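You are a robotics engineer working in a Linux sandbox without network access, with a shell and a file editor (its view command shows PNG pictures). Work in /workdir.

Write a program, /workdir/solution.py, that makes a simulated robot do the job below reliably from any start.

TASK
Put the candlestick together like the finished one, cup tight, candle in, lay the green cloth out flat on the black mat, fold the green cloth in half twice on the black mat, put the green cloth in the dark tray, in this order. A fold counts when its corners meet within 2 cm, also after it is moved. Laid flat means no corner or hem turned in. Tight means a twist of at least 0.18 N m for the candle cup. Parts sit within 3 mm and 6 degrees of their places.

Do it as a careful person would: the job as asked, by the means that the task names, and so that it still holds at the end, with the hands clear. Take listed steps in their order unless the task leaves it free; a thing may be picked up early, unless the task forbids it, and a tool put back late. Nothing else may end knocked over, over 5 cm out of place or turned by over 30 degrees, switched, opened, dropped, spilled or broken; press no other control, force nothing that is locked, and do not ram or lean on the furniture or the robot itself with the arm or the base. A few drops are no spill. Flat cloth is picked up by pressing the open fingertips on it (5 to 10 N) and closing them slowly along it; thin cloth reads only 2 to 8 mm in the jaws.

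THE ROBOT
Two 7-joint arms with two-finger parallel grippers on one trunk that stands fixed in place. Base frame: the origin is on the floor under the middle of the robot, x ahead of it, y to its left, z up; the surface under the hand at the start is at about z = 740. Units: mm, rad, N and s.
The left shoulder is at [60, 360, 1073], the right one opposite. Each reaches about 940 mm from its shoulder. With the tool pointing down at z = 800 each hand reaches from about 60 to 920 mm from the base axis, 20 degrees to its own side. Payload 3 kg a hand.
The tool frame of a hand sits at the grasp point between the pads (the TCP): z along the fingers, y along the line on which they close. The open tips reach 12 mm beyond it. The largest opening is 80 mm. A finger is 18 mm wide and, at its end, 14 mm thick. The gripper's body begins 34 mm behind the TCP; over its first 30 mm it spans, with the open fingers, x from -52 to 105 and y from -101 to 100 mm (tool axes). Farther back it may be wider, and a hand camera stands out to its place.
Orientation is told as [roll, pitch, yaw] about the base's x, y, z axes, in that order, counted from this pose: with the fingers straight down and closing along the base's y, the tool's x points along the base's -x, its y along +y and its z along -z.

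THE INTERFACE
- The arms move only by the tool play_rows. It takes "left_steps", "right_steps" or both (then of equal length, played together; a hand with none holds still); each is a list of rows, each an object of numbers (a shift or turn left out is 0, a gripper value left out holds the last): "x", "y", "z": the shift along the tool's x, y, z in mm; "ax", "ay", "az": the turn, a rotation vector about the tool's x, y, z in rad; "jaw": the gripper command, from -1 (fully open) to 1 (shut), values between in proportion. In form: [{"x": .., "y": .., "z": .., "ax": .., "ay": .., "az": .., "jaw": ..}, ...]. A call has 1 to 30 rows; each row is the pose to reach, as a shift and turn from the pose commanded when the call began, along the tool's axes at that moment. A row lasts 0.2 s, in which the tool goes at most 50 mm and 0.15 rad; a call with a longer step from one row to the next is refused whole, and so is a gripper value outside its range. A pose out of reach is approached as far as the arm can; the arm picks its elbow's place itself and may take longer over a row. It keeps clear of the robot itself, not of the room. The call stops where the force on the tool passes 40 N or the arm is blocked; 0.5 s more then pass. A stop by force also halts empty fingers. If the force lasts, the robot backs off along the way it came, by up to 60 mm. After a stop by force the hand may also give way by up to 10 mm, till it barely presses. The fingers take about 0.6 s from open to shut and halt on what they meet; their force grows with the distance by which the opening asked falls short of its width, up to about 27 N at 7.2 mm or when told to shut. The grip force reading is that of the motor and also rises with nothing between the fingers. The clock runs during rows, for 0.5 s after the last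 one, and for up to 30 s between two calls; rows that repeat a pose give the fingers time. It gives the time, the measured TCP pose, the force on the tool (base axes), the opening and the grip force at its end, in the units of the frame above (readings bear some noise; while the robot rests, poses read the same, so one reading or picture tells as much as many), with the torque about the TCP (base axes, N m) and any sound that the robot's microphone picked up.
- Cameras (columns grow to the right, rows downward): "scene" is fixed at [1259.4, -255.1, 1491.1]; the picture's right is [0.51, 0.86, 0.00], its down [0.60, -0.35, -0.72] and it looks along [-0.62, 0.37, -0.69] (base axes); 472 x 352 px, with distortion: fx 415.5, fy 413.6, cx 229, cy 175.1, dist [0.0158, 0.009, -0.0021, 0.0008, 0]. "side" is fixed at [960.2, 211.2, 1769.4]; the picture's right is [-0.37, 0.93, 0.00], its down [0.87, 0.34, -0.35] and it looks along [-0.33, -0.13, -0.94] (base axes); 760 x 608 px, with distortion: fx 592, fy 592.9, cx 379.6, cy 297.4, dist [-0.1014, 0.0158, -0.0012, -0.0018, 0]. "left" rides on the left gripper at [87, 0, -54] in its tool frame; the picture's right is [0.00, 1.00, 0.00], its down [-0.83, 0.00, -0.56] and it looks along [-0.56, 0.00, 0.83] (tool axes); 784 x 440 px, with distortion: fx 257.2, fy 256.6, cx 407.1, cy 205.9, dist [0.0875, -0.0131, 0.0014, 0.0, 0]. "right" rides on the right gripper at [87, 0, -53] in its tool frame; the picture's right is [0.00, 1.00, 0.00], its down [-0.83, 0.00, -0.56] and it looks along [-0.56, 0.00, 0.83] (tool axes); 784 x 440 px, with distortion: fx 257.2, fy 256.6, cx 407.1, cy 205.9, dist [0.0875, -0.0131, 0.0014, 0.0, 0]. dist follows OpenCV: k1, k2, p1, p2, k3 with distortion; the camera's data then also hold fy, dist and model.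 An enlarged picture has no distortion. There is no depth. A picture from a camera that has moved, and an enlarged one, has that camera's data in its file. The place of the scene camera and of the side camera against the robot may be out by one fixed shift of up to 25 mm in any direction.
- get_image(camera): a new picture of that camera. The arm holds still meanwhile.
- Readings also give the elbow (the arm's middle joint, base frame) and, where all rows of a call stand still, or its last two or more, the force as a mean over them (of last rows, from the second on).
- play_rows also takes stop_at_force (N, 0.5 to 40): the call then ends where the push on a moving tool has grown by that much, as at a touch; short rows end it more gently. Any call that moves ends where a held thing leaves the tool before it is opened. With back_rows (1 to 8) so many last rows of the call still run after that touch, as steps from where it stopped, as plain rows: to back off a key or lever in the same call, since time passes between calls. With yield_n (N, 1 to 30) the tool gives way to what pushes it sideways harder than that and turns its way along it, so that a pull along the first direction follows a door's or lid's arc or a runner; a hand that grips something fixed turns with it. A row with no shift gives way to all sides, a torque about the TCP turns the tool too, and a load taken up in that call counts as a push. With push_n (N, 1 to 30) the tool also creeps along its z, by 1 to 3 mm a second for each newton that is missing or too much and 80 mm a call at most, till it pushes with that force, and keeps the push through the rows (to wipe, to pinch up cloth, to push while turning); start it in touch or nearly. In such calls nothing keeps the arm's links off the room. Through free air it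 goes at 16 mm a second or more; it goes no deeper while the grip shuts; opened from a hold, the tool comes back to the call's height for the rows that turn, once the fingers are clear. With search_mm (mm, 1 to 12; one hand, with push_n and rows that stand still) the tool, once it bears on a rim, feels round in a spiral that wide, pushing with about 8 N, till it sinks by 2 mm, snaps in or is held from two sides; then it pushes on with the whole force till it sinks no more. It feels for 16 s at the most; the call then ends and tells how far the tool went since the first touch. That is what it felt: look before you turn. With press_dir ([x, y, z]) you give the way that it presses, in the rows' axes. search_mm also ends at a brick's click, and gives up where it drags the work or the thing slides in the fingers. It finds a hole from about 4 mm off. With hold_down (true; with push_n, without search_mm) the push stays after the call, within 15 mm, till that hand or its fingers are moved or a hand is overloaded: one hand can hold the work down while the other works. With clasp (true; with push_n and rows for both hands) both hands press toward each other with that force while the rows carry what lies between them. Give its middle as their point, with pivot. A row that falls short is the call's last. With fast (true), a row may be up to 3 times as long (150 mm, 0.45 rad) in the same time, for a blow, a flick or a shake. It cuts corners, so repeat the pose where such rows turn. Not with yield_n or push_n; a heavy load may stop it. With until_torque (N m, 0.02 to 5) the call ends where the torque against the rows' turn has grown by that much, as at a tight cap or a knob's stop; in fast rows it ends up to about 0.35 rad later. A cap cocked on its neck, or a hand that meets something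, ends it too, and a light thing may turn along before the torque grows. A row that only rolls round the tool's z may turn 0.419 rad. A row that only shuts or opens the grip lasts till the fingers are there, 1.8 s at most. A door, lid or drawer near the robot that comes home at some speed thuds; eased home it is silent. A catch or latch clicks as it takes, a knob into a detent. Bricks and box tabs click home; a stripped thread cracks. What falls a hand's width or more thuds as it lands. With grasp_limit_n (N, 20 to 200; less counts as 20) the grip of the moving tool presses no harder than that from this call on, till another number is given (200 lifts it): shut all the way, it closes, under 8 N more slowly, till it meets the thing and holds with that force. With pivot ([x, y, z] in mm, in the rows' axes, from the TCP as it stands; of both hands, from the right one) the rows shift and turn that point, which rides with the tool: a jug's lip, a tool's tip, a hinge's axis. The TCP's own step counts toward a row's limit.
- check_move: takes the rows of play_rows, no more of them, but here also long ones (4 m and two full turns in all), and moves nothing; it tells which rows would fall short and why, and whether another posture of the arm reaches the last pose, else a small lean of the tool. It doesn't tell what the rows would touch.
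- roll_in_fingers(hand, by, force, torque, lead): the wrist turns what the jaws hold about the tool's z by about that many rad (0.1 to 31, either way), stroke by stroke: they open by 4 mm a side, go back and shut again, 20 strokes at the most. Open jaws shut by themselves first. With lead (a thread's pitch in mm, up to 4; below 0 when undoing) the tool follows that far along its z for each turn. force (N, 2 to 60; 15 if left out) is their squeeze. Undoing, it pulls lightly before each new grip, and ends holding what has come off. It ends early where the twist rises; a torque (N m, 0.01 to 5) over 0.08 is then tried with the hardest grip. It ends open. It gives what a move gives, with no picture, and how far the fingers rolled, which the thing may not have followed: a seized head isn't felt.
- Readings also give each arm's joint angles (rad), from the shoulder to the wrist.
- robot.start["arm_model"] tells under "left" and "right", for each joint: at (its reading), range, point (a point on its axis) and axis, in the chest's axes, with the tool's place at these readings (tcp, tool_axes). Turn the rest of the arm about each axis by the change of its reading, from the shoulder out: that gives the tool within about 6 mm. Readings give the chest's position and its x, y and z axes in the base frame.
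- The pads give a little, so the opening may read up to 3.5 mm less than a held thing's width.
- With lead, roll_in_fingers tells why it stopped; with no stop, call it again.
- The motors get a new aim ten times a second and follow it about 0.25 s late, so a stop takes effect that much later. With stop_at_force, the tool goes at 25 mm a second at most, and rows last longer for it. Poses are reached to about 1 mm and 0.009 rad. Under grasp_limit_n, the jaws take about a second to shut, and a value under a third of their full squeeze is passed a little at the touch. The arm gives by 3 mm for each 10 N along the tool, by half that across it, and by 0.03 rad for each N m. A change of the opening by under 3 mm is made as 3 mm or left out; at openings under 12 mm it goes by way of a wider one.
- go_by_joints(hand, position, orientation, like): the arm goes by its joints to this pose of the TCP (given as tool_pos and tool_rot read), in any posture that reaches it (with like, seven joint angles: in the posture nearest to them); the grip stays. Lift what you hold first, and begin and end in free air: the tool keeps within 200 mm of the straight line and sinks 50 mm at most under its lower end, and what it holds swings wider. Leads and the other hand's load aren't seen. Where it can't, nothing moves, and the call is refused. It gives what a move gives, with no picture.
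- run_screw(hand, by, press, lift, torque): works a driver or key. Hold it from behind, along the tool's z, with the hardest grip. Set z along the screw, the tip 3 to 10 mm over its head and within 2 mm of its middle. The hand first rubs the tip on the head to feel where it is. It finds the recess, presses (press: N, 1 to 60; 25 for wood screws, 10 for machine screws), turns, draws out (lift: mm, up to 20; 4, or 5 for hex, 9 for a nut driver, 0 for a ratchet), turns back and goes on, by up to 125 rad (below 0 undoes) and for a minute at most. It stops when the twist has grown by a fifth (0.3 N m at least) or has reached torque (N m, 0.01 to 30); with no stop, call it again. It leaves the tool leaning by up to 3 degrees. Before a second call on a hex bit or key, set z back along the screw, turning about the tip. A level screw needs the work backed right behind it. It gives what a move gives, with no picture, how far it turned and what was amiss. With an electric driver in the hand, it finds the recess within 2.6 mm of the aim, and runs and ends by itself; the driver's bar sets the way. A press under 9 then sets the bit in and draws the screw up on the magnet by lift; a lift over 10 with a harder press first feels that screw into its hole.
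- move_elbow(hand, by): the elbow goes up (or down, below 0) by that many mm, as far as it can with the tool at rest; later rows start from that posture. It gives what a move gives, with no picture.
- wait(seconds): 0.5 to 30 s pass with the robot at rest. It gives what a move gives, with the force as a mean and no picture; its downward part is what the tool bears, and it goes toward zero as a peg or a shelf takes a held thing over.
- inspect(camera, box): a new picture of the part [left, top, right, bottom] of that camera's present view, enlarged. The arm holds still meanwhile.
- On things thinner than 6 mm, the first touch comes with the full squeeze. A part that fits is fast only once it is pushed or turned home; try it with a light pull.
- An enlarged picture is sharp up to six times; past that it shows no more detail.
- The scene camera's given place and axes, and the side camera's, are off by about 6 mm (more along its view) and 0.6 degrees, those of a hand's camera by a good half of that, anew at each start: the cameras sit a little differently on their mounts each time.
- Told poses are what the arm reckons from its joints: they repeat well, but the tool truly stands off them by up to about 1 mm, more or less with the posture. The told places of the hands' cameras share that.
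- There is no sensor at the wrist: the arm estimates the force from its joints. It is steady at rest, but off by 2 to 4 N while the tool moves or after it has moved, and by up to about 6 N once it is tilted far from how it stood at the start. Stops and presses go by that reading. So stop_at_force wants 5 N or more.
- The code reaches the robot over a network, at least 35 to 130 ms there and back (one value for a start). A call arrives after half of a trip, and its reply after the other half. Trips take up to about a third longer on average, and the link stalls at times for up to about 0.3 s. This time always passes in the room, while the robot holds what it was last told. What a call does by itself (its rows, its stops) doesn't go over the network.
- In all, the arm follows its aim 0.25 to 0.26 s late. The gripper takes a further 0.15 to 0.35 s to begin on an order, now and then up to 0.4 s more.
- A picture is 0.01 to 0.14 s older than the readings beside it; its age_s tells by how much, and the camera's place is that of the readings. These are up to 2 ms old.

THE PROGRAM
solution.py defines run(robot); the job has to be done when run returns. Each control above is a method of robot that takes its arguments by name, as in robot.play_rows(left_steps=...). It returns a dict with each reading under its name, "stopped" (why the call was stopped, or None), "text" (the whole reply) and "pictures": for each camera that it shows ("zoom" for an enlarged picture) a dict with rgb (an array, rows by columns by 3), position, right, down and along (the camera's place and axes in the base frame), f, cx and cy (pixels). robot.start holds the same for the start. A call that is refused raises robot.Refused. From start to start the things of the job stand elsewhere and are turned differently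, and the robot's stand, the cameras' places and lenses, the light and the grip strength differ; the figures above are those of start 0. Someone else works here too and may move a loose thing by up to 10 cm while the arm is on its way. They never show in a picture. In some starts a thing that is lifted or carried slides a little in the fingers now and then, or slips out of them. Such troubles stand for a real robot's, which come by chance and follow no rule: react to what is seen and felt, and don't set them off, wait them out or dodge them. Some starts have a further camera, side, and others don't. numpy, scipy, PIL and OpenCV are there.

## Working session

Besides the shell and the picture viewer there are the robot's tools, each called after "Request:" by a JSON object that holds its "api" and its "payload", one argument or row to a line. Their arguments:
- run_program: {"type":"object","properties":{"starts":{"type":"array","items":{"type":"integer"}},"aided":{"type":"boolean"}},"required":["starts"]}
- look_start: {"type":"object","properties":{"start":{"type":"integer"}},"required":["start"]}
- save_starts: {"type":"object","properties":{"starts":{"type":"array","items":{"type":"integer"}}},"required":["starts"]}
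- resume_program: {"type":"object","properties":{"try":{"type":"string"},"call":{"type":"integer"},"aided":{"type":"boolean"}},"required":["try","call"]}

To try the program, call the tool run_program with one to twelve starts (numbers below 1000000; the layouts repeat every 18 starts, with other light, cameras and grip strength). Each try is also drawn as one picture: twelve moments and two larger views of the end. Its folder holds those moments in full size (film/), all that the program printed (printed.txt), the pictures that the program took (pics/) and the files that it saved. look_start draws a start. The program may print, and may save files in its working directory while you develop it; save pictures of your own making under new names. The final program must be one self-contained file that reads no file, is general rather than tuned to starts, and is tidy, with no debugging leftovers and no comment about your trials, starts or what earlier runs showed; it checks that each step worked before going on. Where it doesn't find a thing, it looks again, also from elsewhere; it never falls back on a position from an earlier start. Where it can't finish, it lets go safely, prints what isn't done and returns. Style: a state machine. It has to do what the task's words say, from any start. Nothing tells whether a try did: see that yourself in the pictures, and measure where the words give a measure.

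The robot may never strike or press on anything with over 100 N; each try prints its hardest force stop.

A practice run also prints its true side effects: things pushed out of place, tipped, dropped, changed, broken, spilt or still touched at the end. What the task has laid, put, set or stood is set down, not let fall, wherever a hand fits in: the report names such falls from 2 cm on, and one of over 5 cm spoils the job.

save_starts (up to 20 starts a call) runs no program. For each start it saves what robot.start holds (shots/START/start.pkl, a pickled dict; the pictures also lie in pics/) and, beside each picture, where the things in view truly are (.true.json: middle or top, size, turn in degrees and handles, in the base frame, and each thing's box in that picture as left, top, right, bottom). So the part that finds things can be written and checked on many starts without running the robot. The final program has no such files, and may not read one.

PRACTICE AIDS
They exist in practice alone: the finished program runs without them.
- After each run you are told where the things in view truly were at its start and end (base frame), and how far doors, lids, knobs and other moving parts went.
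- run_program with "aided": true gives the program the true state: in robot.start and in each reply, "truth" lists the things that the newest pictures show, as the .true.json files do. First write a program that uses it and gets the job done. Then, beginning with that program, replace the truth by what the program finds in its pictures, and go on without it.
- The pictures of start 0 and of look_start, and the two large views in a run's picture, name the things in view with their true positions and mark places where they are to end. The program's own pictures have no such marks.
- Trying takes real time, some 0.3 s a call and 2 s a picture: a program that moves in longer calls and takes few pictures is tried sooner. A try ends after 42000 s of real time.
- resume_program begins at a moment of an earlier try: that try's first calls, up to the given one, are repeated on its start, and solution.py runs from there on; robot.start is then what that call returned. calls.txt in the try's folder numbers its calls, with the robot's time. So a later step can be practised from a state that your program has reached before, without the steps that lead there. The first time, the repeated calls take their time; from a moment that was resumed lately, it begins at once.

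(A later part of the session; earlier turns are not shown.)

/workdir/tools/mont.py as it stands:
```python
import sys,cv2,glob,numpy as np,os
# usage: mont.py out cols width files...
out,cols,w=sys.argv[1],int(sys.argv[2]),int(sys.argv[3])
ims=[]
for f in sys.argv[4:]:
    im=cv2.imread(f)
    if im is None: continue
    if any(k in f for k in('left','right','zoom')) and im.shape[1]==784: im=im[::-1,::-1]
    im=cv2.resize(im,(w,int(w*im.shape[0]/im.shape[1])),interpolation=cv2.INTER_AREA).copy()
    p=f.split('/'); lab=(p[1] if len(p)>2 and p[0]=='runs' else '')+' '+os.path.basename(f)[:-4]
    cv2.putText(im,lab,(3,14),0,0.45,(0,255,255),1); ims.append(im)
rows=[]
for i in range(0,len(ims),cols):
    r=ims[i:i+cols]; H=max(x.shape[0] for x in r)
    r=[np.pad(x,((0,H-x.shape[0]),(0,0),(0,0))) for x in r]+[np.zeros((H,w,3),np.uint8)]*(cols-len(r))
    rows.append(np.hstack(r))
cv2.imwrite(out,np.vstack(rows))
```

View /tmp/m86.png

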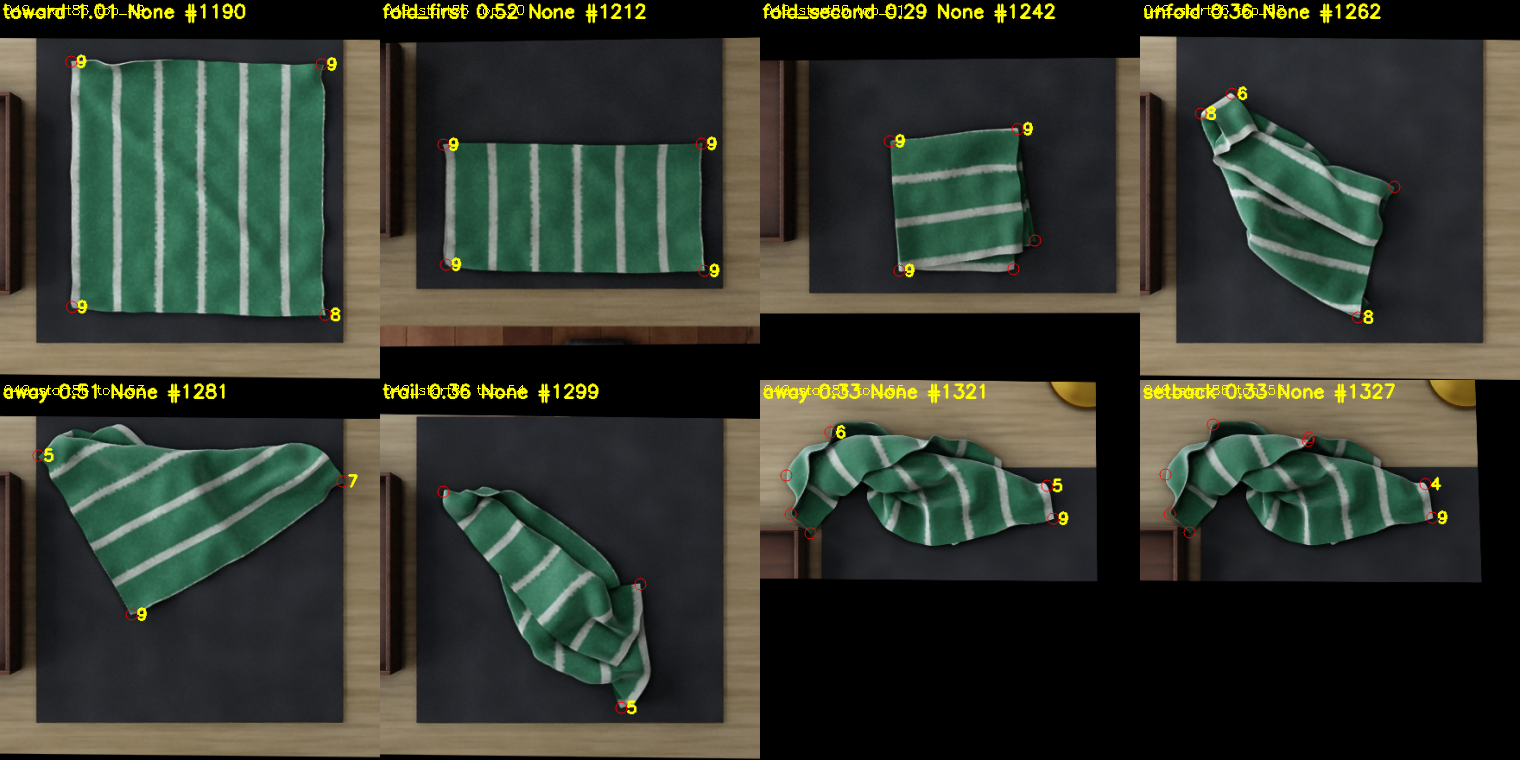

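```bash
cd /workdir; L=runs/049_start86/log.txt; n=$(grep -an "STATE spread t 2657.8" $L | cut -d: -f1); sed -n "$((n)),$((n+22))p" $L | cut -c1-330; grep -a "^mat\|^table" $L; sed -n 150,301p src/30_table.py
```

```text
STATE spread t 2657.8 rt 13725
SETBACK spread no part of the cloth can be pinched 
STATE put_cloth_down t 2657.8 rt 13726
  #1322 play_rows {} t=2662.4 rt=13737 |r n11 [529.4, -300.1, 1059.9] [-0.006, 0.007, -3.138] F[-0.9, 2.3, 1.5] T[-0.14, -0.12, 0.08] w80.0 g0.0 J[0.27, -0.22, -0.14]
STATE judge_open_cloth t 2662.4 rt 13737
> look right 430.0
  #1323 play_rows {} t=2664.9 rt=13743 |r n10 [686.7, 89.4, 1055.3] [0.004, 0.396, 3.138] F[-4.3, 1.5, 2.9] T[-0.06, -0.3, 0.09] w80.0 g0.1 J[0.65, 0.57, 0.02]
  #1324 inspect {'camera': 'right', 'box': [147, 0, 649, 281]} t=2664.9 rt=13745
  #1325 play_rows {} t=2666.5 rt=13749 |r n3 [755.4, 119.1, 1120.9] [0.004, 0.496, -3.136] F[-2.9, 1.3, 2.0] T[-0.12, -0.26, 0.05] w80.0 g0.1 J[0.66, 0.88, 0.01]
  #1326 get_image {'camera': 'right'} t=2666.5 rt=13750
  #1327 inspect {'camera': 'right', 'box': [251, 36, 506, 179]} t=2666.5 rt=13752
setback area 0.33 truth None None
RECT 56 1327 [917.  152.8] [134.8 312.6] -0.11 0.673 top None
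MEAS {"label": "setback", "n": 1327, "shot": 56, "t": 2666.5, "folds": 0, "sides": [30.9, 289.8, 112.9, 313.7], "gaps": [-8.8, -7.2, 13.4, 28.4], "area": 28337, "pts": [[880.6, 12.6], [911.5, 10.9], [973.9, 294.0], [865.6, 325.9]], "misfit": 261.1, "faults": null, "corners": null, "open": null}
STATE spread t 2666.5 rt 13752
SETBACK spread no part of the cloth can be pinched 
STATE put_cloth_down t 2666.5 rt 13754
  #1328 play_rows {} t=2671.5 rt=13764 |r n11 [529.5, -301.1, 1059.4] [-0.003, 0.003, -3.136] F[-1.6, 0.9, 1.0] T[-0.04, -0.23, 0.17] w80.0 g0.1 J[0.28, -0.21, -0.15]
STATE judge_open_cloth t 2671.5 rt 13764
> look right 430.0
  #1329 play_rows {} t=2674.1 rt=13769 |r n10 [687.7, 90.3, 1056.5] [0.0, 0.395, 3.133] F[-4.1, 1.2, 1.7] T[-0.08, -0.33, 0.06] w80.0 g0.1 J[0.61, 0.57, 0.06]
  #1330 inspect {'camera': 'right', 'box': [148, 0, 651, 282]} t=2674.1 rt=13771
  #1331 play_rows {} t=2676.2 rt=13775 |r n3 [754.7, 118.9, 1121.3] [0.002, 0.501, -3.14] F[-4.2, 2.2, 1.1] T[-0.14, -0.19, 0.04] w80.0 g0.0 J[0.64, 0.86, 0.05]
mat Rectangle(centre=array([760.8,  89.6]), size=array([359.4, 358.9]), yaw=np.float64(0.0006646983678414244)) {'left': array([-0.7, -0.1,  6.7, -3. ,  9.7, -4.4]), 'right': array([ 5.6, -0.5,  7. , -1.4, -1.6,  6.7])}
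table 740.3 Rectangle(centre=array([753.8, 397.5]), size=array([222.5, 225. ]), yaw=0.0)
        mask = view.paint(wood.astype(np.uint8), at(grid.xy[mat.outside(grid.xy) < 3.0], table_z))
        bare.append(opened(mask | cloth_pixels(view), 2) & (view.hidden == 0))

    def looked_through(points):
        pixels = [np.clip(view.project(points), 0, view.size - 1).round().astype(int) for view in views]
        return sum(view.sees(points) & mask[spots[..., 1], spots[..., 0]]
                   for view, mask, spots in zip(views, bare, pixels))

    free = looked_through(at(grid.xy, table_z))
    wood = patches(opened(free > 1, 2))[0]
    hull = cv2.convexHull(np.argwhere(wood)[:, ::-1].astype(np.int32))
    columns = np.flatnonzero(wood.any(0))
    fronts = grid.xy[wood.argmax(0)[columns], columns]
    slope, start = siegelslopes(*fronts.T)
    top = (cv2.fillConvexPoly(np.zeros(grid.shape, np.uint8), hull, 1) > 0) & (grid.xy @ [1.0, -slope] >= start)
    solid, heights = opened(top & (free == 0), 1), np.zeros(grid.shape)
    for height in np.arange(10.0, 290.0, 10.0):
        heights[solid] = height
        solid[solid] = looked_through(at(grid.xy[solid], table_z + height)) == 0
    return top, heights


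@dataclass
class Tip:
    """A point of the cloth's outline that is worth a pinch."""
    point: np.ndarray
    inward: np.ndarray
    sides: np.ndarray  # the ways in which the outline leaves it
    likeness: float  # how well it looks like one of the cloth's own corners, up to 1
    depth: float = 0.0  # how much farther in than usual the pinch is to sit


class Shape:
    """The cloth from above."""

    @classmethod
    def seen_in(cls, view, z, around):
        """The cloth near a place, or None."""
        grid = Grid(around - 330, around + 330, 1.0)
        found = patches(opened(closed(view.sample(at(grid.xy, z), cloth_pixels(view)) > 0.5, 2), 1.5))
        return cls(view, z, grid, found[0]) if found and found[0].sum() > 3000 else None

    def __init__(self, view, z, grid, mask):
        self.grid, points = grid, at(grid.xy, z)
        self.mask = ndimage.binary_fill_holes(mask)
        self.shown = view.sees(points)
        self.outline = self.grid.outline(self.mask)
        self.area = float(self.mask.sum())
        self.centre = self.grid.xy[self.mask].mean(0)
        colour = view.sample(points).astype(float) + 1
        paleness = colour[..., 0] / colour[..., 1]
        self.stripes = self.mask & (paleness > (np.percentile(paleness[self.mask], 35) + 1) / 2)

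    @property
    def whole(self):
        return bool(self.shown[grown(self.mask, 3)].all())

    def covers(self, points):
        return self.grid.lookup(self.mask, points, False)

    def corners(self):
        """The outline's points nearest to the corners of the rectangle round it."""
        return [self.outline[np.argmin(np.linalg.norm(self.outline - corner, axis=1))]
                for corner in Rectangle.around(self.outline).corners()]

    def meeting_points(self):
        """Taken as four-sided: where its edges would meet, and how far the cloth stays short of each such point."""
        frame, points, gaps = Rectangle.around(self.outline), [], []
        local = frame.local(self.outline)
        for signs in SQUARE[:, :2]:
            inset = frame.size / 2 - local * signs
            edges = []
            for along, across in (inset.T, inset.T[::-1]):
                on_edge = (along > 35.0) & (along < 110.0) & (across < 35.0)
                edges.append(np.polyfit(along[on_edge], across[on_edge], 1) if on_edge.sum() > 10 else np.zeros(2))
            (slope, start), (other_slope, other_start) = edges
            meeting = np.linalg.lstsq([[-slope, 1.0], [1.0, -other_slope]], [start, other_start], rcond=None)[0]
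            points.append(frame.place((frame.size / 2 - meeting) * signs))
            gaps.append((inset - meeting).sum(1).min() / math.sqrt(2))
        return np.array(points), np.array(gaps)

    def misfit(self, size):
        """By how many mm the outline departs from a rectangle of this size, in its sides, corners or area."""
        points, gaps = self.meeting_points()
        sides = np.linalg.norm(points - np.roll(points, -1, 0), axis=1)
        return max(np.abs(sides - np.tile(size, 2)).max(), 1.6 * gaps.max(),
                   1.5 * abs(self.area - math.prod(size)) / sum(size))

    def corner_faults(self):
        """Taken as the open cloth: by about how many mm it is turned in at each corner, going by the hems' lengths,
        by how blunt the corner is and by its stripes."""
        corners, tips = np.array(self.corners()), self.tips()
        short = CLOTH_SIDE - np.linalg.norm(corners - np.roll(corners, -1, 0), axis=1)
        likeness = np.array([max((tip.likeness for tip in tips if norm(tip.point - corner) < 15.0), default=0.0)
                             for corner in corners])
        return np.max([short, np.roll(short, 1), 1.5 * self.meeting_points()[1], 24.0 * (1.0 - likeness)], 0)

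    def tips(self, bluntest=2.45):
        ring = ndimage.gaussian_filter1d(self.outline, 1.5, axis=0, mode="wrap")
        back, ahead = np.roll(ring, 22, 0) - ring, np.roll(ring, -22, 0) - ring
        angles = np.arctan2(ahead[:, 0] * back[:, 1] - ahead[:, 1] * back[:, 0], (back * ahead).sum(1)) % (2 * math.pi)
        sharpest = ndimage.minimum_filter1d(angles, 25, mode="wrap")
        tips = []
        for k in np.flatnonzero((angles == sharpest) & (angles < bluntest)):
            around = np.roll(self.outline, 50 - k, 0)[:101]
            if self.grid.lookup(self.shown, around[50] + 8 * box_corners((-1, 1), (-1, 1), (0,))[:, :2]).all():
                near = around[40:61]
                point = near[np.argmin(near @ (unit(back[k]) + unit(ahead[k])))]
                sides = np.array([unit(around[80:92].mean(0) - around[55:62].mean(0)),
                                  unit(around[9:21].mean(0) - around[39:46].mean(0))])
                tips.append(Tip(point, unit(sides.sum(0)), sides, self.corner_likeness(point, sides)))
        return tips

    def hem_ends(self, tip):
        """How far the outline runs straight on from a tip: a point near the end of each long run."""
        ring = np.roll(self.outline, -np.argmin(np.linalg.norm(self.outline - tip.point, axis=1)), 0) - tip.point
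        ends = []
        for turning in (1, -1):
            run = ring[::turning]
            straight = [k for k in range(40, min(len(run) // 2, 330), 4) if norm(run[k]) < CLOTH_SIDE
                        and np.abs(run[:k] @ left_of(unit(run[k]))).max() < 8.0]
            if straight and norm(run[straight[-1]]) > 175.0:
                along = unit(run[straight[-1]])
                for back in (30.0, 70.0):
                    point = tip.point + run[np.argmin(np.abs(run[:straight[-1]] @ along - norm(run[straight[-1]]) + back))]
                    ends.append(Tip(point, turning * left_of(along), np.array([along, -along]), 0.0))
        return ends

    def weave(self, point):
        """The direction of the threads near a point, up to a quarter turn."""
        slopes = np.gradient(ndimage.gaussian_filter(self.stripes.astype(float), 2.0))
        slope = slopes[0] + 1j * slopes[1]
        weight = np.exp(-((self.grid.xy - point) ** 2).sum(-1) / 35.0 ** 2) * ~grown(~self.mask, 4)
        return float(np.angle((weight * slope ** 4 / (np.abs(slope) ** 2 + 1e-9)).sum()) / 4)

    def corner_likeness(self, point, sides):
        """A true corner is square, and the stripes run along one of its hems at their proper distances."""
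        along, across = np.meshgrid(np.arange(4.0, 46.0, 2.0), np.arange(1.0, 66.0, 1.0))
        best = 0.0
        for first, second in (sides, sides[::-1]):
            for slant in np.linspace(-0.2, 0.2, 5):
                spots = point + along[..., None] * first + (across + slant * along)[..., None] * second
                inside = self.covers(spots)
                seen = self.grid.lookup(self.stripes, spots, False)
                for start, scale in itertools.product((0.0, STRIPE_WIDTH), (0.86, 0.93, 1.0, 1.06)):
                    due = (across / scale + start) % STRIPE_PITCH < STRIPE_WIDTH
                    due &= inside & (across > 1.5 * start)
                    overlap = 2 * (seen & due).sum() / (seen.sum() + due.sum() + 1)
                    best = max(best, overlap * min(1.0, inside.mean() + 0.1))
        return best * math.exp(-(sides[0] @ sides[1] / 0.55) ** 2)
```

```bash
cd /workdir; sed -n 1,150p src/10_geometry.py
```

```text
# ---------------------------------------------------------------------------------------------------------------
# Poses and cameras
# ---------------------------------------------------------------------------------------------------------------

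def norm(v):
    return float(np.linalg.norm(v))


def unit(v):
    return np.asarray(v, float) / max(norm(v), 1e-9)


def way(angle):
    return np.array([math.cos(angle), math.sin(angle)])


def angle_of(v):
    return math.atan2(v[1], v[0])


def wrap(angle, period=2 * math.pi):
    return (angle + period / 2) % period - period / 2


def left_of(v):
    return np.array([-v[1], v[0]])


def at(xy, z):
    """Points of the plane, put at a height."""
    xy = np.asarray(xy, float)[..., :2]
    return np.concatenate([xy, np.broadcast_to(np.asarray(z, float)[..., None], xy.shape[:-1] + (1,))], -1)


def lean_turn(lean):
    return Rotation.from_rotvec([lean[1], -lean[0], 0.0]).as_matrix()


class Pose:
    """A tool pose: the TCP, the yaw (not wrapped) and the lean, a level vector toward which the fingers point."""

    def __init__(self, point, yaw=0.0, lean=(0.0, 0.0)):
        self.point = np.array(point, float)
        self.yaw = float(yaw)
        self.lean = np.array(lean, float)
        self.axes = lean_turn(self.lean) @ Rotation.from_euler("z", self.yaw).as_matrix() @ FINGERS_DOWN

    @classmethod
    def from_axes(cls, point, axes, yaw_near):
        lean = unit(axes[:2, 2]) * math.atan2(norm(axes[:2, 2]), -axes[2, 2])
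        upright = lean_turn(lean).T @ axes @ FINGERS_DOWN
        return cls(point, yaw_near + wrap(angle_of(upright[:2, 0]) - yaw_near), lean)

    def to(self, point):
        return Pose(point, self.yaw, self.lean)

    def moved(self, shift):
        return self.to(self.point + shift)

    def at_height(self, z):
        return self.to(at(self.point, z))

    def turned(self, angle):
        return Pose(self.point, self.yaw + angle, self.lean)

    def swung(self, angle):
        """Turned about the vertical, lean and all."""
        return Pose(self.point, self.yaw + angle, norm(self.lean) * way(angle_of(self.lean) + angle))

    def blend(self, other, share):
        pairs = ((self.point, other.point), (self.yaw, other.yaw), (self.lean, other.lean))
        return Pose(*(a + share * (b - a) for a, b in pairs))

    def angle_to(self, other):
        return abs(other.yaw - self.yaw) + norm(other.lean - self.lean)

    def place(self, points):
        """Tool coordinates to base coordinates."""
        return self.point + np.asarray(points) @ self.axes.T


def heading(hand, point):
    return angle_of(np.asarray(point)[:2] - SHOULDER[hand][:2])


def wrist_of(hand, pose):
    along = pose.axes[:, 2]
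    back = pose.point - WRIST_BACK * along
    home = SHOULDER[hand] - back
    return back + WRIST_ASIDE * unit(home - (home @ along) * along)


def reach_left(hand, pose):
    """How much farther the arm could stretch in this pose."""
    return ARM_SPAN - norm(wrist_of(hand, pose) - SHOULDER[hand])


def yaw_allowed(hand, pose):
    low, high = YAW_RANGE[hand]
    return low <= pose.yaw - heading(hand, pose.point) <= high


def drawn_in(hand, pose, spare=4.0):
    """The pose, moved level toward the shoulder as far as the reach demands."""
    inward = at(-3.0 * way(heading(hand, pose.point)), 0.0)
    nearer = (pose.moved(count * inward) for count in range(100))
    return next((pose for pose in nearer if reach_left(hand, pose) >= spare), pose)


def within_reach(hand, point, yaw, spare=8.0, most=0.7):
    """The pose at this point that leans outward no more than the reach demands, or None."""
    for tilt in np.arange(0.0, most + 1e-6, 0.025):
        pose = Pose(point, yaw, tilt * way(heading(hand, point)))
        if reach_left(hand, pose) >= spare:
            return pose
    return None


class View:
    """A picture with the camera that took it."""

    def __init__(self, picture, camera, gains=1.0):
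        self.camera = camera
        self.rgb = np.ascontiguousarray(np.minimum(np.round(picture["rgb"] * np.float32(gains)), 255), np.uint8)
        self.told_position = np.array(picture["position"], float)
        told = np.array([picture["right"], picture["down"], picture["along"]], float).T
        self.told_axes = Rotation.from_matrix(told).as_matrix()
        self.focal = np.array([picture["f"], picture.get("fy", picture["f"])], float)
        self.middle = np.array([picture["cx"], picture["cy"]], float)
        self.dist = np.array(picture.get("dist", np.zeros(5)), float)
        self.size = np.array(self.rgb.shape[1::-1])
        self.hidden = np.zeros(self.rgb.shape[:2], np.uint8)
        self.correct(np.zeros(6))

    def hsv(self):
        """Hue (degrees, red in the middle of -60 to 300), saturation and value of each pixel."""
        smooth = cv2.GaussianBlur(self.rgb.astype(np.float32) / 255, (0, 0), 0.8)
        hue, saturation, value = cv2.split(cv2.cvtColor(smooth, cv2.COLOR_RGB2HSV))
        return (hue + 60) % 360 - 60, saturation, value

    def tint(self):
        """Green over red, blue over green and the green itself, each as a share of the table top's."""
        red, green, blue = cv2.split(cv2.GaussianBlur(self.rgb.astype(np.float32), (0, 0), 0.7) + 2.0)
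        maps = green / red, blue / green, green
        wood = (np.abs(maps[0] - 0.87) < 0.1) & (np.abs(maps[1] - 0.76) < 0.14) & (red > 60)
        usual = [np.median(values[wood]) for values in maps] if wood.mean() > 0.05 else (0.87, 0.76, 120.0)
        return tuple(values / level for values, level in zip(maps, usual))
```

```bash
cd /workdir; cat src/40_parts.py; grep -an "" runs/049_start91/log.txt | sed -n 36,75p | cut -c1-260
```

```text
# ---------------------------------------------------------------------------------------------------------------
# Seeing the candlestick's parts
# ---------------------------------------------------------------------------------------------------------------

def ramp(values, low, high):
    return np.clip((values - low) / (high - low), 0.0, 1.0)


def brass(view):
    """From 0 to 1: yellower than the table, or a highlight."""
    green_share, blue_share, brightness = view.tint
    return np.maximum(ramp(blue_share, 0.86, 0.6), ramp(green_share, 1.04, 1.09) * ramp(brightness, 1.3, 1.55))


def wax(view):
    green_share, blue_share, _ = view.tint
    return ramp(green_share, 0.8, 0.45) * ramp(blue_share, 0.65, 0.82)


@functools.lru_cache(maxsize=40)
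def blurred(colour, view, pixels):
    return cv2.GaussianBlur(colour(view), (0, 0), pixels)


@dataclass(frozen=True)
class Part:
    """A turned part."""
    name: str
    profile: tuple  # (height, radius) from the bottom up
    grip: float  # the TCP's height over the part's bottom
    width: float  # between the fingers
    falls: tuple = ()  # the tilts at which it may come to rest after a fall
    waist: tuple = ()  # the grip and the width when it has fallen
    slack: float = 0.0  # set down so much short of a quarter turn, it still rocks upright
    colour: object = brass

    @property
    def height(self):
        return self.profile[-1][0]

    @property
    def radius(self):
        return max(radius for _, radius in self.profile)

    @property
    def reversible(self):
        return self.profile[0][1] == self.profile[-1][1]


ON_SIDE, UPSIDE_DOWN = math.pi / 2, math.pi
FOOT = Part("foot", ((0, 46), (5, 46), (12, 36), (24, 12), (28, 12)), 122.0, 6.0)
BALL = Part("ball", ((0, 9), (3, 13.5), (8, 17), (13, 18), (18, 17), (23, 13.5), (26, 9)), 17.0, 35.0,
            (ON_SIDE - 0.15,), (16.0, 35.0), 0.4)
STEM = Part("stem", ((0, 12), (4, 12), (8, 8), (42, 8), (46, 12), (50, 12)), 47.0, 23.5,
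            (ON_SIDE,), (28.0, 16.0), 0.16)
COLLAR = Part("collar", ((0, 9), (3, 14.5), (13, 14.5), (16, 9)), 15.0, 28.5, (ON_SIDE,), (14.0, 28.5), 0.5)
PAN = Part("drip pan", ((0, 10.5), (5, 14), (10.5, 27), (17, 27)), 16.0, 52.5, (UPSIDE_DOWN,), (11.5, 52.5), 0.16)
CUP = Part("cup", ((0, 8), (3, 8), (11.5, 14), (29, 13.2), (36.3, 15.5)), 28.0, 29.0,
           (ON_SIDE - 0.06, UPSIDE_DOWN), (23.0, 28.0), 0.22)
CANDLE = Part("candle", ((0, 10.5), (90, 10.5), (94, 5)), 80.0, 21.0, (ON_SIDE,), (68.0, 21.0), 0.04, wax)
PARTS = (FOOT, BALL, STEM, COLLAR, PAN, CUP, CANDLE)
ROD_RADIUS, ROD_TOP, WICK_TOP = 3.0, 141.0, 100.0


def rings(profile, count):
    circle = np.array([way(angle) for angle in np.linspace(0, 2 * math.pi, count, endpoint=False)])
    return np.array([at(radius * circle, float(height)) for height, radius in profile])


class Stance:
    """How a part rests: the spot under its middle, and its lean, a level vector toward which its bottom points."""

    def __init__(self, part, spot, lean=(0.0, 0.0)):
        self.part, self.spot, self.lean = part, np.array(spot, float), np.array(lean, float)
        self.place, self.tilt = self.spot[:2], norm(self.lean)
        self.turn = lean_turn(self.lean)
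        shape = rings(part.profile, 24) @ self.turn.T
        self.base = self.spot - at(self.turn[:2, 2] * part.height / 2, shape[..., 2].min())
        self.points = self.base + shape

    def on_axis(self, height):
        return self.base + height * self.turn[:, 2]

    def swung(self, angle):
        return Stance(self.part, self.spot, self.tilt * way(angle_of(self.lean) + angle))


def silhouette(view, stance):
    """Points on the outline of a part as a camera sees it, counted from its spot, and which way is out at each."""
    profile = stance.part.profile
    points = rings(profile, 72)
    outward = at(rings([(0, 1)], 72)[0], 0.0)
    closed_profile = np.array([(profile[0][0], 0.0), *profile, (profile[-1][0], 0.0)], float)
    rise, spread = np.diff(closed_profile, axis=0).T
    normals = rise[:, None, None] * outward - spread[:, None, None] * UP
    eye = (view.position - stance.base) @ stance.turn
    facing = (normals * (eye - points[[0, *range(len(points))]])).sum(-1)
    round_about = np.cross(UP, outward)
    marks = [(points[i, k], round_about[k], unit(normals[i, k]) + unit(normals[i + 1, k]))
             for i, k in zip(*np.nonzero(facing[:-1] * facing[1:] < 0))
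             if k % max(1, round(25.0 / profile[i][1])) == 0]
    for i, k in zip(*np.nonzero((facing * np.roll(facing, -1, 1))[1:-1] < 0)):
        low, high = points[i, k], points[i + 1, k]
        marks += [(low + share * (high - low), high - low, normals[i + 1, k])
                  for share in np.arange(1.0, norm(high - low), 3.0) / norm(high - low)]
    edge, tangents, hints = map(np.array, zip(*marks))
    out = np.cross(tangents, eye - edge)
    out *= (np.sign((out * hints).sum(1)) / np.linalg.norm(out, axis=1))[:, None]
    edge, out, points = stance.base + edge @ stance.turn.T, out @ stance.turn.T, stance.base + points @ stance.turn.T
    mask = np.zeros(view.rgb.shape[:2], np.uint8)
    for pair in zip(points, points[1:]):
        view.paint(mask, np.concatenate(pair))
    clear = max(1.0, 2.0 * norm(eye) / view.focal[0])
    outer = view.sample((edge + clear * out)[None], mask)[0] < 0.5
    return edge[outer] - stance.spot, out[outer]


def agreement(view, colour, outline, spots, blur):
    """For each of these spots: how well the picture's colour edges follow the outline, up to 1; None if unseen."""
    offsets, out = outline
    shown = view.sees(spots.mean(0) + offsets, 4)
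    if shown.sum() < max(8, 0.5 * len(shown)):
        return None
    pixel = norm(view.position - spots[0]) / view.focal[0]
    gap = max(blur, 1.3 * pixel)
    smooth = blurred(colour, view, round(0.5 * gap / pixel, 1))
    points = spots[:, None] + offsets[shown]
    return (view.sample(points - gap * out[shown], smooth) - view.sample(points + gap * out[shown], smooth)).mean(1)


def locate(views, stance, reach):
    """How well a part fits the pictures (up to 1) and where, looked for up to reach from where it is guessed.

    Near views count for more, and in the end each may differ from the others by as much as a camera errs."""
    lattice = at(np.array(list(itertools.product(range(-4, 5), repeat=2)), float), 0.0)
    outlines = [(view, silhouette(view, stance), norm(view.position - stance.spot))
                for view in views if view.sees(stance.spot + 5.0 * UP)]

    def weighed(score):
        rated = [(score(view, outline, far), far ** -2) for view, outline, far in outlines]
        rated = [pair for pair in rated if pair[0] is not None]
        return sum(value * weight for value, weight in rated) / sum(weight for _, weight in rated) if rated else None

    def best_nearby(view, outline, far):
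        scores = agreement(view, stance.part.colour, outline, spot + lattice[::2] * far / 1200.0, 0.8)
        return None if scores is None else scores.max()

    spot, step = stance.spot, reach / 4
    while step > 0.06:
        spots = spot + step * lattice
        fits = weighed(lambda view, outline, _: agreement(view, stance.part.colour, outline, spots, max(step, 0.8)))
        if fits is None:
            return 0.0, stance
        spot, step = spots[np.argmax(fits)], step / 3
    return float(max(fits.max(), weighed(best_nearby) or 0.0)), Stance(stance.part, spot, stance.lean)


def best_fit(views, stances, reach):
    return max((locate(views, stance, reach) for stance in stances), key=lambda fitted: fitted[0])


def locate_lying(views, stance, reach):
    """Like locate, for a part on its side that may point any way."""
    step = min(0.35, 14.0 / stance.part.height)
    fit, stance = best_fit(views, [stance.swung(angle) for angle in np.arange(0.0, 2 * math.pi, step)], reach)
    for step in (step / 3, step / 8):
        fit, stance = best_fit(views, [stance.swung(angle) for angle in (-step, 0.0, step, math.pi)], 2.0)
    return fit, stance


def locate_any_way_up(views, part, spot, reach):
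    """Like locate, for a part that may have fallen over."""
    fits = [(locate if tilt in (0.0, UPSIDE_DOWN) else locate_lying)(views, Stance(part, spot, (tilt, 0.0)), reach)
            for tilt in (0.0, *part.falls)]
    return max(fits, key=lambda fitted: fitted[0])


def thickest(grid, mask, z):
    """The spots where a mask is thicker than round about, the thickest first."""
    depth = ndimage.gaussian_filter(ndimage.distance_transform_edt(mask), 1.0)
    peaks = (depth == ndimage.maximum_filter(depth, 11)) & (depth > 2.0)
    return list(at(grid.xy[peaks][np.argsort(-depth[peaks])], z))


def find_parts(views, parts, table_z, taken=lambda places: False):
    """The stances of these parts within the right hand's reach, at places that are not taken by other things.

    Those not seen are left out."""
    grid = Grid((500, -750), (1050, 450), 2.0)
    points = at(grid.xy, table_z + 9.0)
    shown = np.array([view.sees(points) for view in views])
    near = (np.linalg.norm(grid.xy - SHOULDER["right"][:2], axis=-1) < 940.0) & np.logical_not(taken(grid.xy))
    found = {}
    for colour in (brass, wax):
        wanted = [part for part in parts if part.colour is colour]
        votes = np.array([view.sample(points, closed(colour(view) > 0.6, 2)) for view in views]) * shown
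        solid = ndimage.binary_fill_holes((votes.sum(0) > np.maximum(0.7 * shown.sum(0), 1.5)) & near)
        spots = thickest(grid, solid, table_z)[:20]
        fits = [[locate(views, Stance(part, spot), 8.0) for spot in spots] for part in wanted]
        scores = np.array([[fit for fit, _ in row] for row in fits], ndmin=2)
        found.update({wanted[i]: fits[i][k][1] for i, k in zip(*linear_sum_assignment(scores, maximize=True))
                      if scores[i, k] > 0.58})
        while missing := [part for part in wanted if part not in found]:
            for stance in found.values():
                solid &= KDTree(filled(stance.points.reshape(-1, 3), 3.0)[:, :2]).query(grid.xy, 1, 0, 2, 4.0)[0] > 4.0
            spots = [at(grid.xy[patch].mean(0), table_z) for patch in patches(opened(solid, 2))[:4]]
            spots += [spot for spot in thickest(grid, solid, table_z)[:3]
                      if all(norm(spot - other) > 6.0 for other in spots)]
            fit, stance = max((locate_any_way_up(views, part, spot, 6.0) for part in missing for spot in spots),
                              key=lambda fitted: fitted[0], default=(0.0, None))
            if fit < 0.46:
                break
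            found[stance.part] = stance
    return found
36:  #31 play_rows {} t=58.3 rt=192 |r n6 [778.5, -173.5, 956.2] [-0.002, -0.002, 1.517] F[0.1, -0.3, -1.2] T[0.14, 0.06, -0.08] w26.3 g0.0 J[0.12, 0.74, 0.2]
37:  #32 inspect {'camera': 'right', 'box': [291, 59, 520, 187]} t=58.3 rt=194
38:SIGHT 32 foot 0 z956 yaw1.52 fit 0.84 at 777.33 -171.94 moved -0.52 1.17 lean 0.00 0.00 truth None None None
39:  #33 play_rows {} t=59.4 rt=196 |r n1 [777.3, -171.6, 955.7] [0.0, -0.002, 1.517] F[-0.1, -1.4, -0.9] T[0.24, 0.08, -0.11] w26.3 g0.0 J[0.12, 0.74, 0.2]
40:  #34 play_rows {} t=60.3 rt=199 |r n2 [777.4, -171.7, 905.4] [0.002, 0.0, 1.51] F[-0.3, -0.5, 0.3] T[0.03, -0.04, 0.01] w26.3 g0.0 J[0.12, 0.8, 0.19]
41:  #35 inspect {'camera': 'right', 'box': [287, 75, 522, 207]} t=60.3 rt=201
42:SIGHT 35 foot 0 z905 yaw1.51 fit 0.83 at 777.33 -172.24 moved 0.00 -0.30 lean 0.00 0.00 truth None None None
43:  #36 play_rows {'stop_at_force': 9.0} t=62.9 rt=208 |r n9 [777.1, -171.8, 862.1] [0.002, 0.0, 1.51] F[-1.2, -0.3, 0.7] T[0.0, -0.11, 0.03] w26.3 g0.0 J[0.12, 0.86, 0.18]
44:  #37 play_rows {'grasp_limit_n': 200.0} t=64.1 rt=212 |r n1 [776.9, -171.9, 861.9] [0.0, 0.0, 1.51] F[-2.1, -0.6, 0.5] T[0.09, -0.12, 0.03] w5.9 g27.0 J[0.12, 0.86, 0.18]
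45:  #38 play_rows {} t=65.1 rt=216 |r n1 [776.9, -172.5, 874.4] [0.002, 0.0, 1.51] F[-1.1, -0.5, -5.6] T[0.12, -0.03, 0.0] w5.9 g27.0 J[0.12, 0.84, 0.19]
46:< pick t=65.1 (array([ 777.3, -171.9,  862.4]), 1.51, array([0., 0.]), 26.0, 'room', 30.0, 'right', 0.0, 'w', 5.9)   
47:> set_down 
48:  #39 play_rows {} t=69.9 rt=234 |r n17 [706.9, -259.9, 985.3] [0.0, -0.002, 1.51] F[-0.8, 0.3, -0.4] T[0.05, -0.04, -0.02] w0.0 g20.1 J[-0.03, 0.41, 0.21] >> stopped in row 8 (right hand): the held thing left the tool; the commanded pose is now the measure
49:SETBACK stand_foot the foot slipped out of the fingers 
50:STATE find_parts t 69.9 rt 234
51:  #40 play_rows {} t=71.1 rt=238 |r n1 [706.8, -259.9, 985.2] [0.0, -0.002, 1.51] F[-1.5, 0.3, -0.3] T[0.0, -0.12, 0.04] w15.9 g0.0 J[-0.03, 0.41, 0.21]
52:  #41 play_rows {} t=72.3 rt=240 |r n3 [706.4, -260.2, 1060.5] [0.0, -0.002, 1.51] F[0.7, 0.6, -2.5] T[-0.01, 0.14, -0.01] w15.9 g0.0 J[-0.04, 0.34, 0.22]
53:> find 
54:  #42 play_rows {} t=75.1 rt=247 |r n11 [749.7, -60.9, 1060.6] [0.0, -0.005, -1.206] F[-1.3, -0.8, 0.0] T[0.04, -0.1, -0.09] w79.9 g0.0 J[0.44, 0.73, -0.04]
55:  #43 get_image {'camera': 'right'} t=75.1 rt=250
56:  #44 play_rows {} t=77.2 rt=255 |r n6 [629.4, -41.2, 1061.0] [0.002, 0.002, 0.007] F[-0.1, 0.5, -0.1] T[-0.04, 0.11, 0.04] w79.9 g0.0 J[0.36, 0.33, 0.17]
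57:  #45 get_image {'camera': 'right'} t=77.2 rt=257
58:  #46 play_rows {} t=79.1 rt=261 |r n6 [629.2, -270.9, 1060.6] [0.003, 0.003, 0.005] F[-0.1, -0.2, -0.1] T[0.08, 0.08, -0.01] w79.9 g0.0 J[0.12, 0.1, 0.03]
59:  #47 get_image {'camera': 'right'} t=79.1 rt=263
60:  #48 play_rows {} t=82.4 rt=271 |r n9 [670.2, -560.1, 1060.4] [-0.002, -0.001, 1.398] F[-1.3, -1.0, 0.7] T[0.16, -0.13, -0.05] w79.9 g0.1 J[-0.24, 0.3, -0.09]
61:  #49 get_image {'camera': 'right'} t=82.4 rt=274
62:  #50 play_rows {} t=86.1 rt=281 |r n11 [730.9, -221.6, 1041.7] [0.002, 0.4, 3.14] F[-0.4, 2.2, 0.7] T[-0.29, 0.08, -0.14] w79.9 g0.1 J[-0.02, 0.28, 0.25]
63:  #51 get_image {'camera': 'right'} t=86.1 rt=282
64:  #52 play_rows {} t=101.6 rt=326 |r n2 [730.9, -221.5, 1061.0] [0.002, 0.4, 3.14] F[-0.5, 0.7, 0.0] T[0.01, -0.07, -0.17] w79.9 g0.1 J[-0.03, 0.26, 0.26]
65:  #53 play_rows {} t=103.8 rt=332 |r n7 [731.3, -221.5, 1060.0] [-0.22, -0.342, 0.583] F[0.0, 0.5, 0.6] T[-0.09, 0.0, -0.15] w79.9 g0.1 J[0.26, 0.25, -0.05]
66:  #54 play_rows {} t=105.0 rt=334 |r n3 [730.6, -221.2, 1060.4] [-0.077, -0.393, 0.192] F[0.6, 0.3, 1.1] T[-0.05, 0.02, -0.06] w79.9 g0.0 J[0.31, 0.25, -0.1]
67:  #55 play_rows {} t=106.2 rt=337 |r n3 [730.7, -220.7, 1060.6] [0.078, -0.39, -0.206] F[-0.4, 1.1, -0.5] T[-0.01, -0.07, -0.17] w79.9 g0.0 J[0.35, 0.25, -0.14]
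68:  #56 play_rows {} t=107.5 rt=340 |r n3 [731.0, -220.7, 1060.5] [0.222, -0.337, -0.599] F[0.5, 1.2, -0.5] T[-0.15, 0.03, -0.04] w79.9 g0.0 J[0.39, 0.26, -0.19]
69:  #57 play_rows {} t=109.5 rt=345 |r n7 [749.2, 69.9, 1061.2] [0.195, 0.033, -1.197] F[-0.7, -0.8, -0.3] T[0.08, -0.07, -0.05] w79.9 g0.1 J[0.64, 0.87, -0.17]
70:  #58 get_image {'camera': 'right'} t=109.5 rt=347
71:  #59 play_rows {} t=111.6 rt=352 |r n7 [629.2, 88.4, 1060.7] [0.003, -0.005, 0.005] F[-0.8, 1.4, -0.8] T[-0.08, -0.02, 0.01] w79.9 g0.0 J[0.65, 0.58, 0.02]
72:  #60 get_image {'camera': 'right'} t=111.6 rt=354
73:  #61 play_rows {} t=113.5 rt=358 |r n6 [629.7, -141.2, 1059.5] [0.005, -0.002, 0.004] F[-1.1, 1.3, -0.6] T[-0.05, -0.03, -0.03] w79.9 g0.2 J[0.42, 0.19, -0.06]
74:  #62 get_image {'camera': 'right'} t=113.5 rt=360
75:  #63 play_rows {} t=116.8 rt=366 |r n9 [669.9, -429.7, 1061.6] [0.005, 0.003, 1.398] F[-1.1, -1.7, -0.3] T[0.22, -0.14, 0.03] w79.9 g0.1 J[0.02, 0.21, -0.14]
```

```bash
cd /workdir; python tools/mont.py /tmp/m91.png 2 784 runs/049_start91/pics/{054,056,058,061,063,072}_right.png
```

```text
(no output)
```

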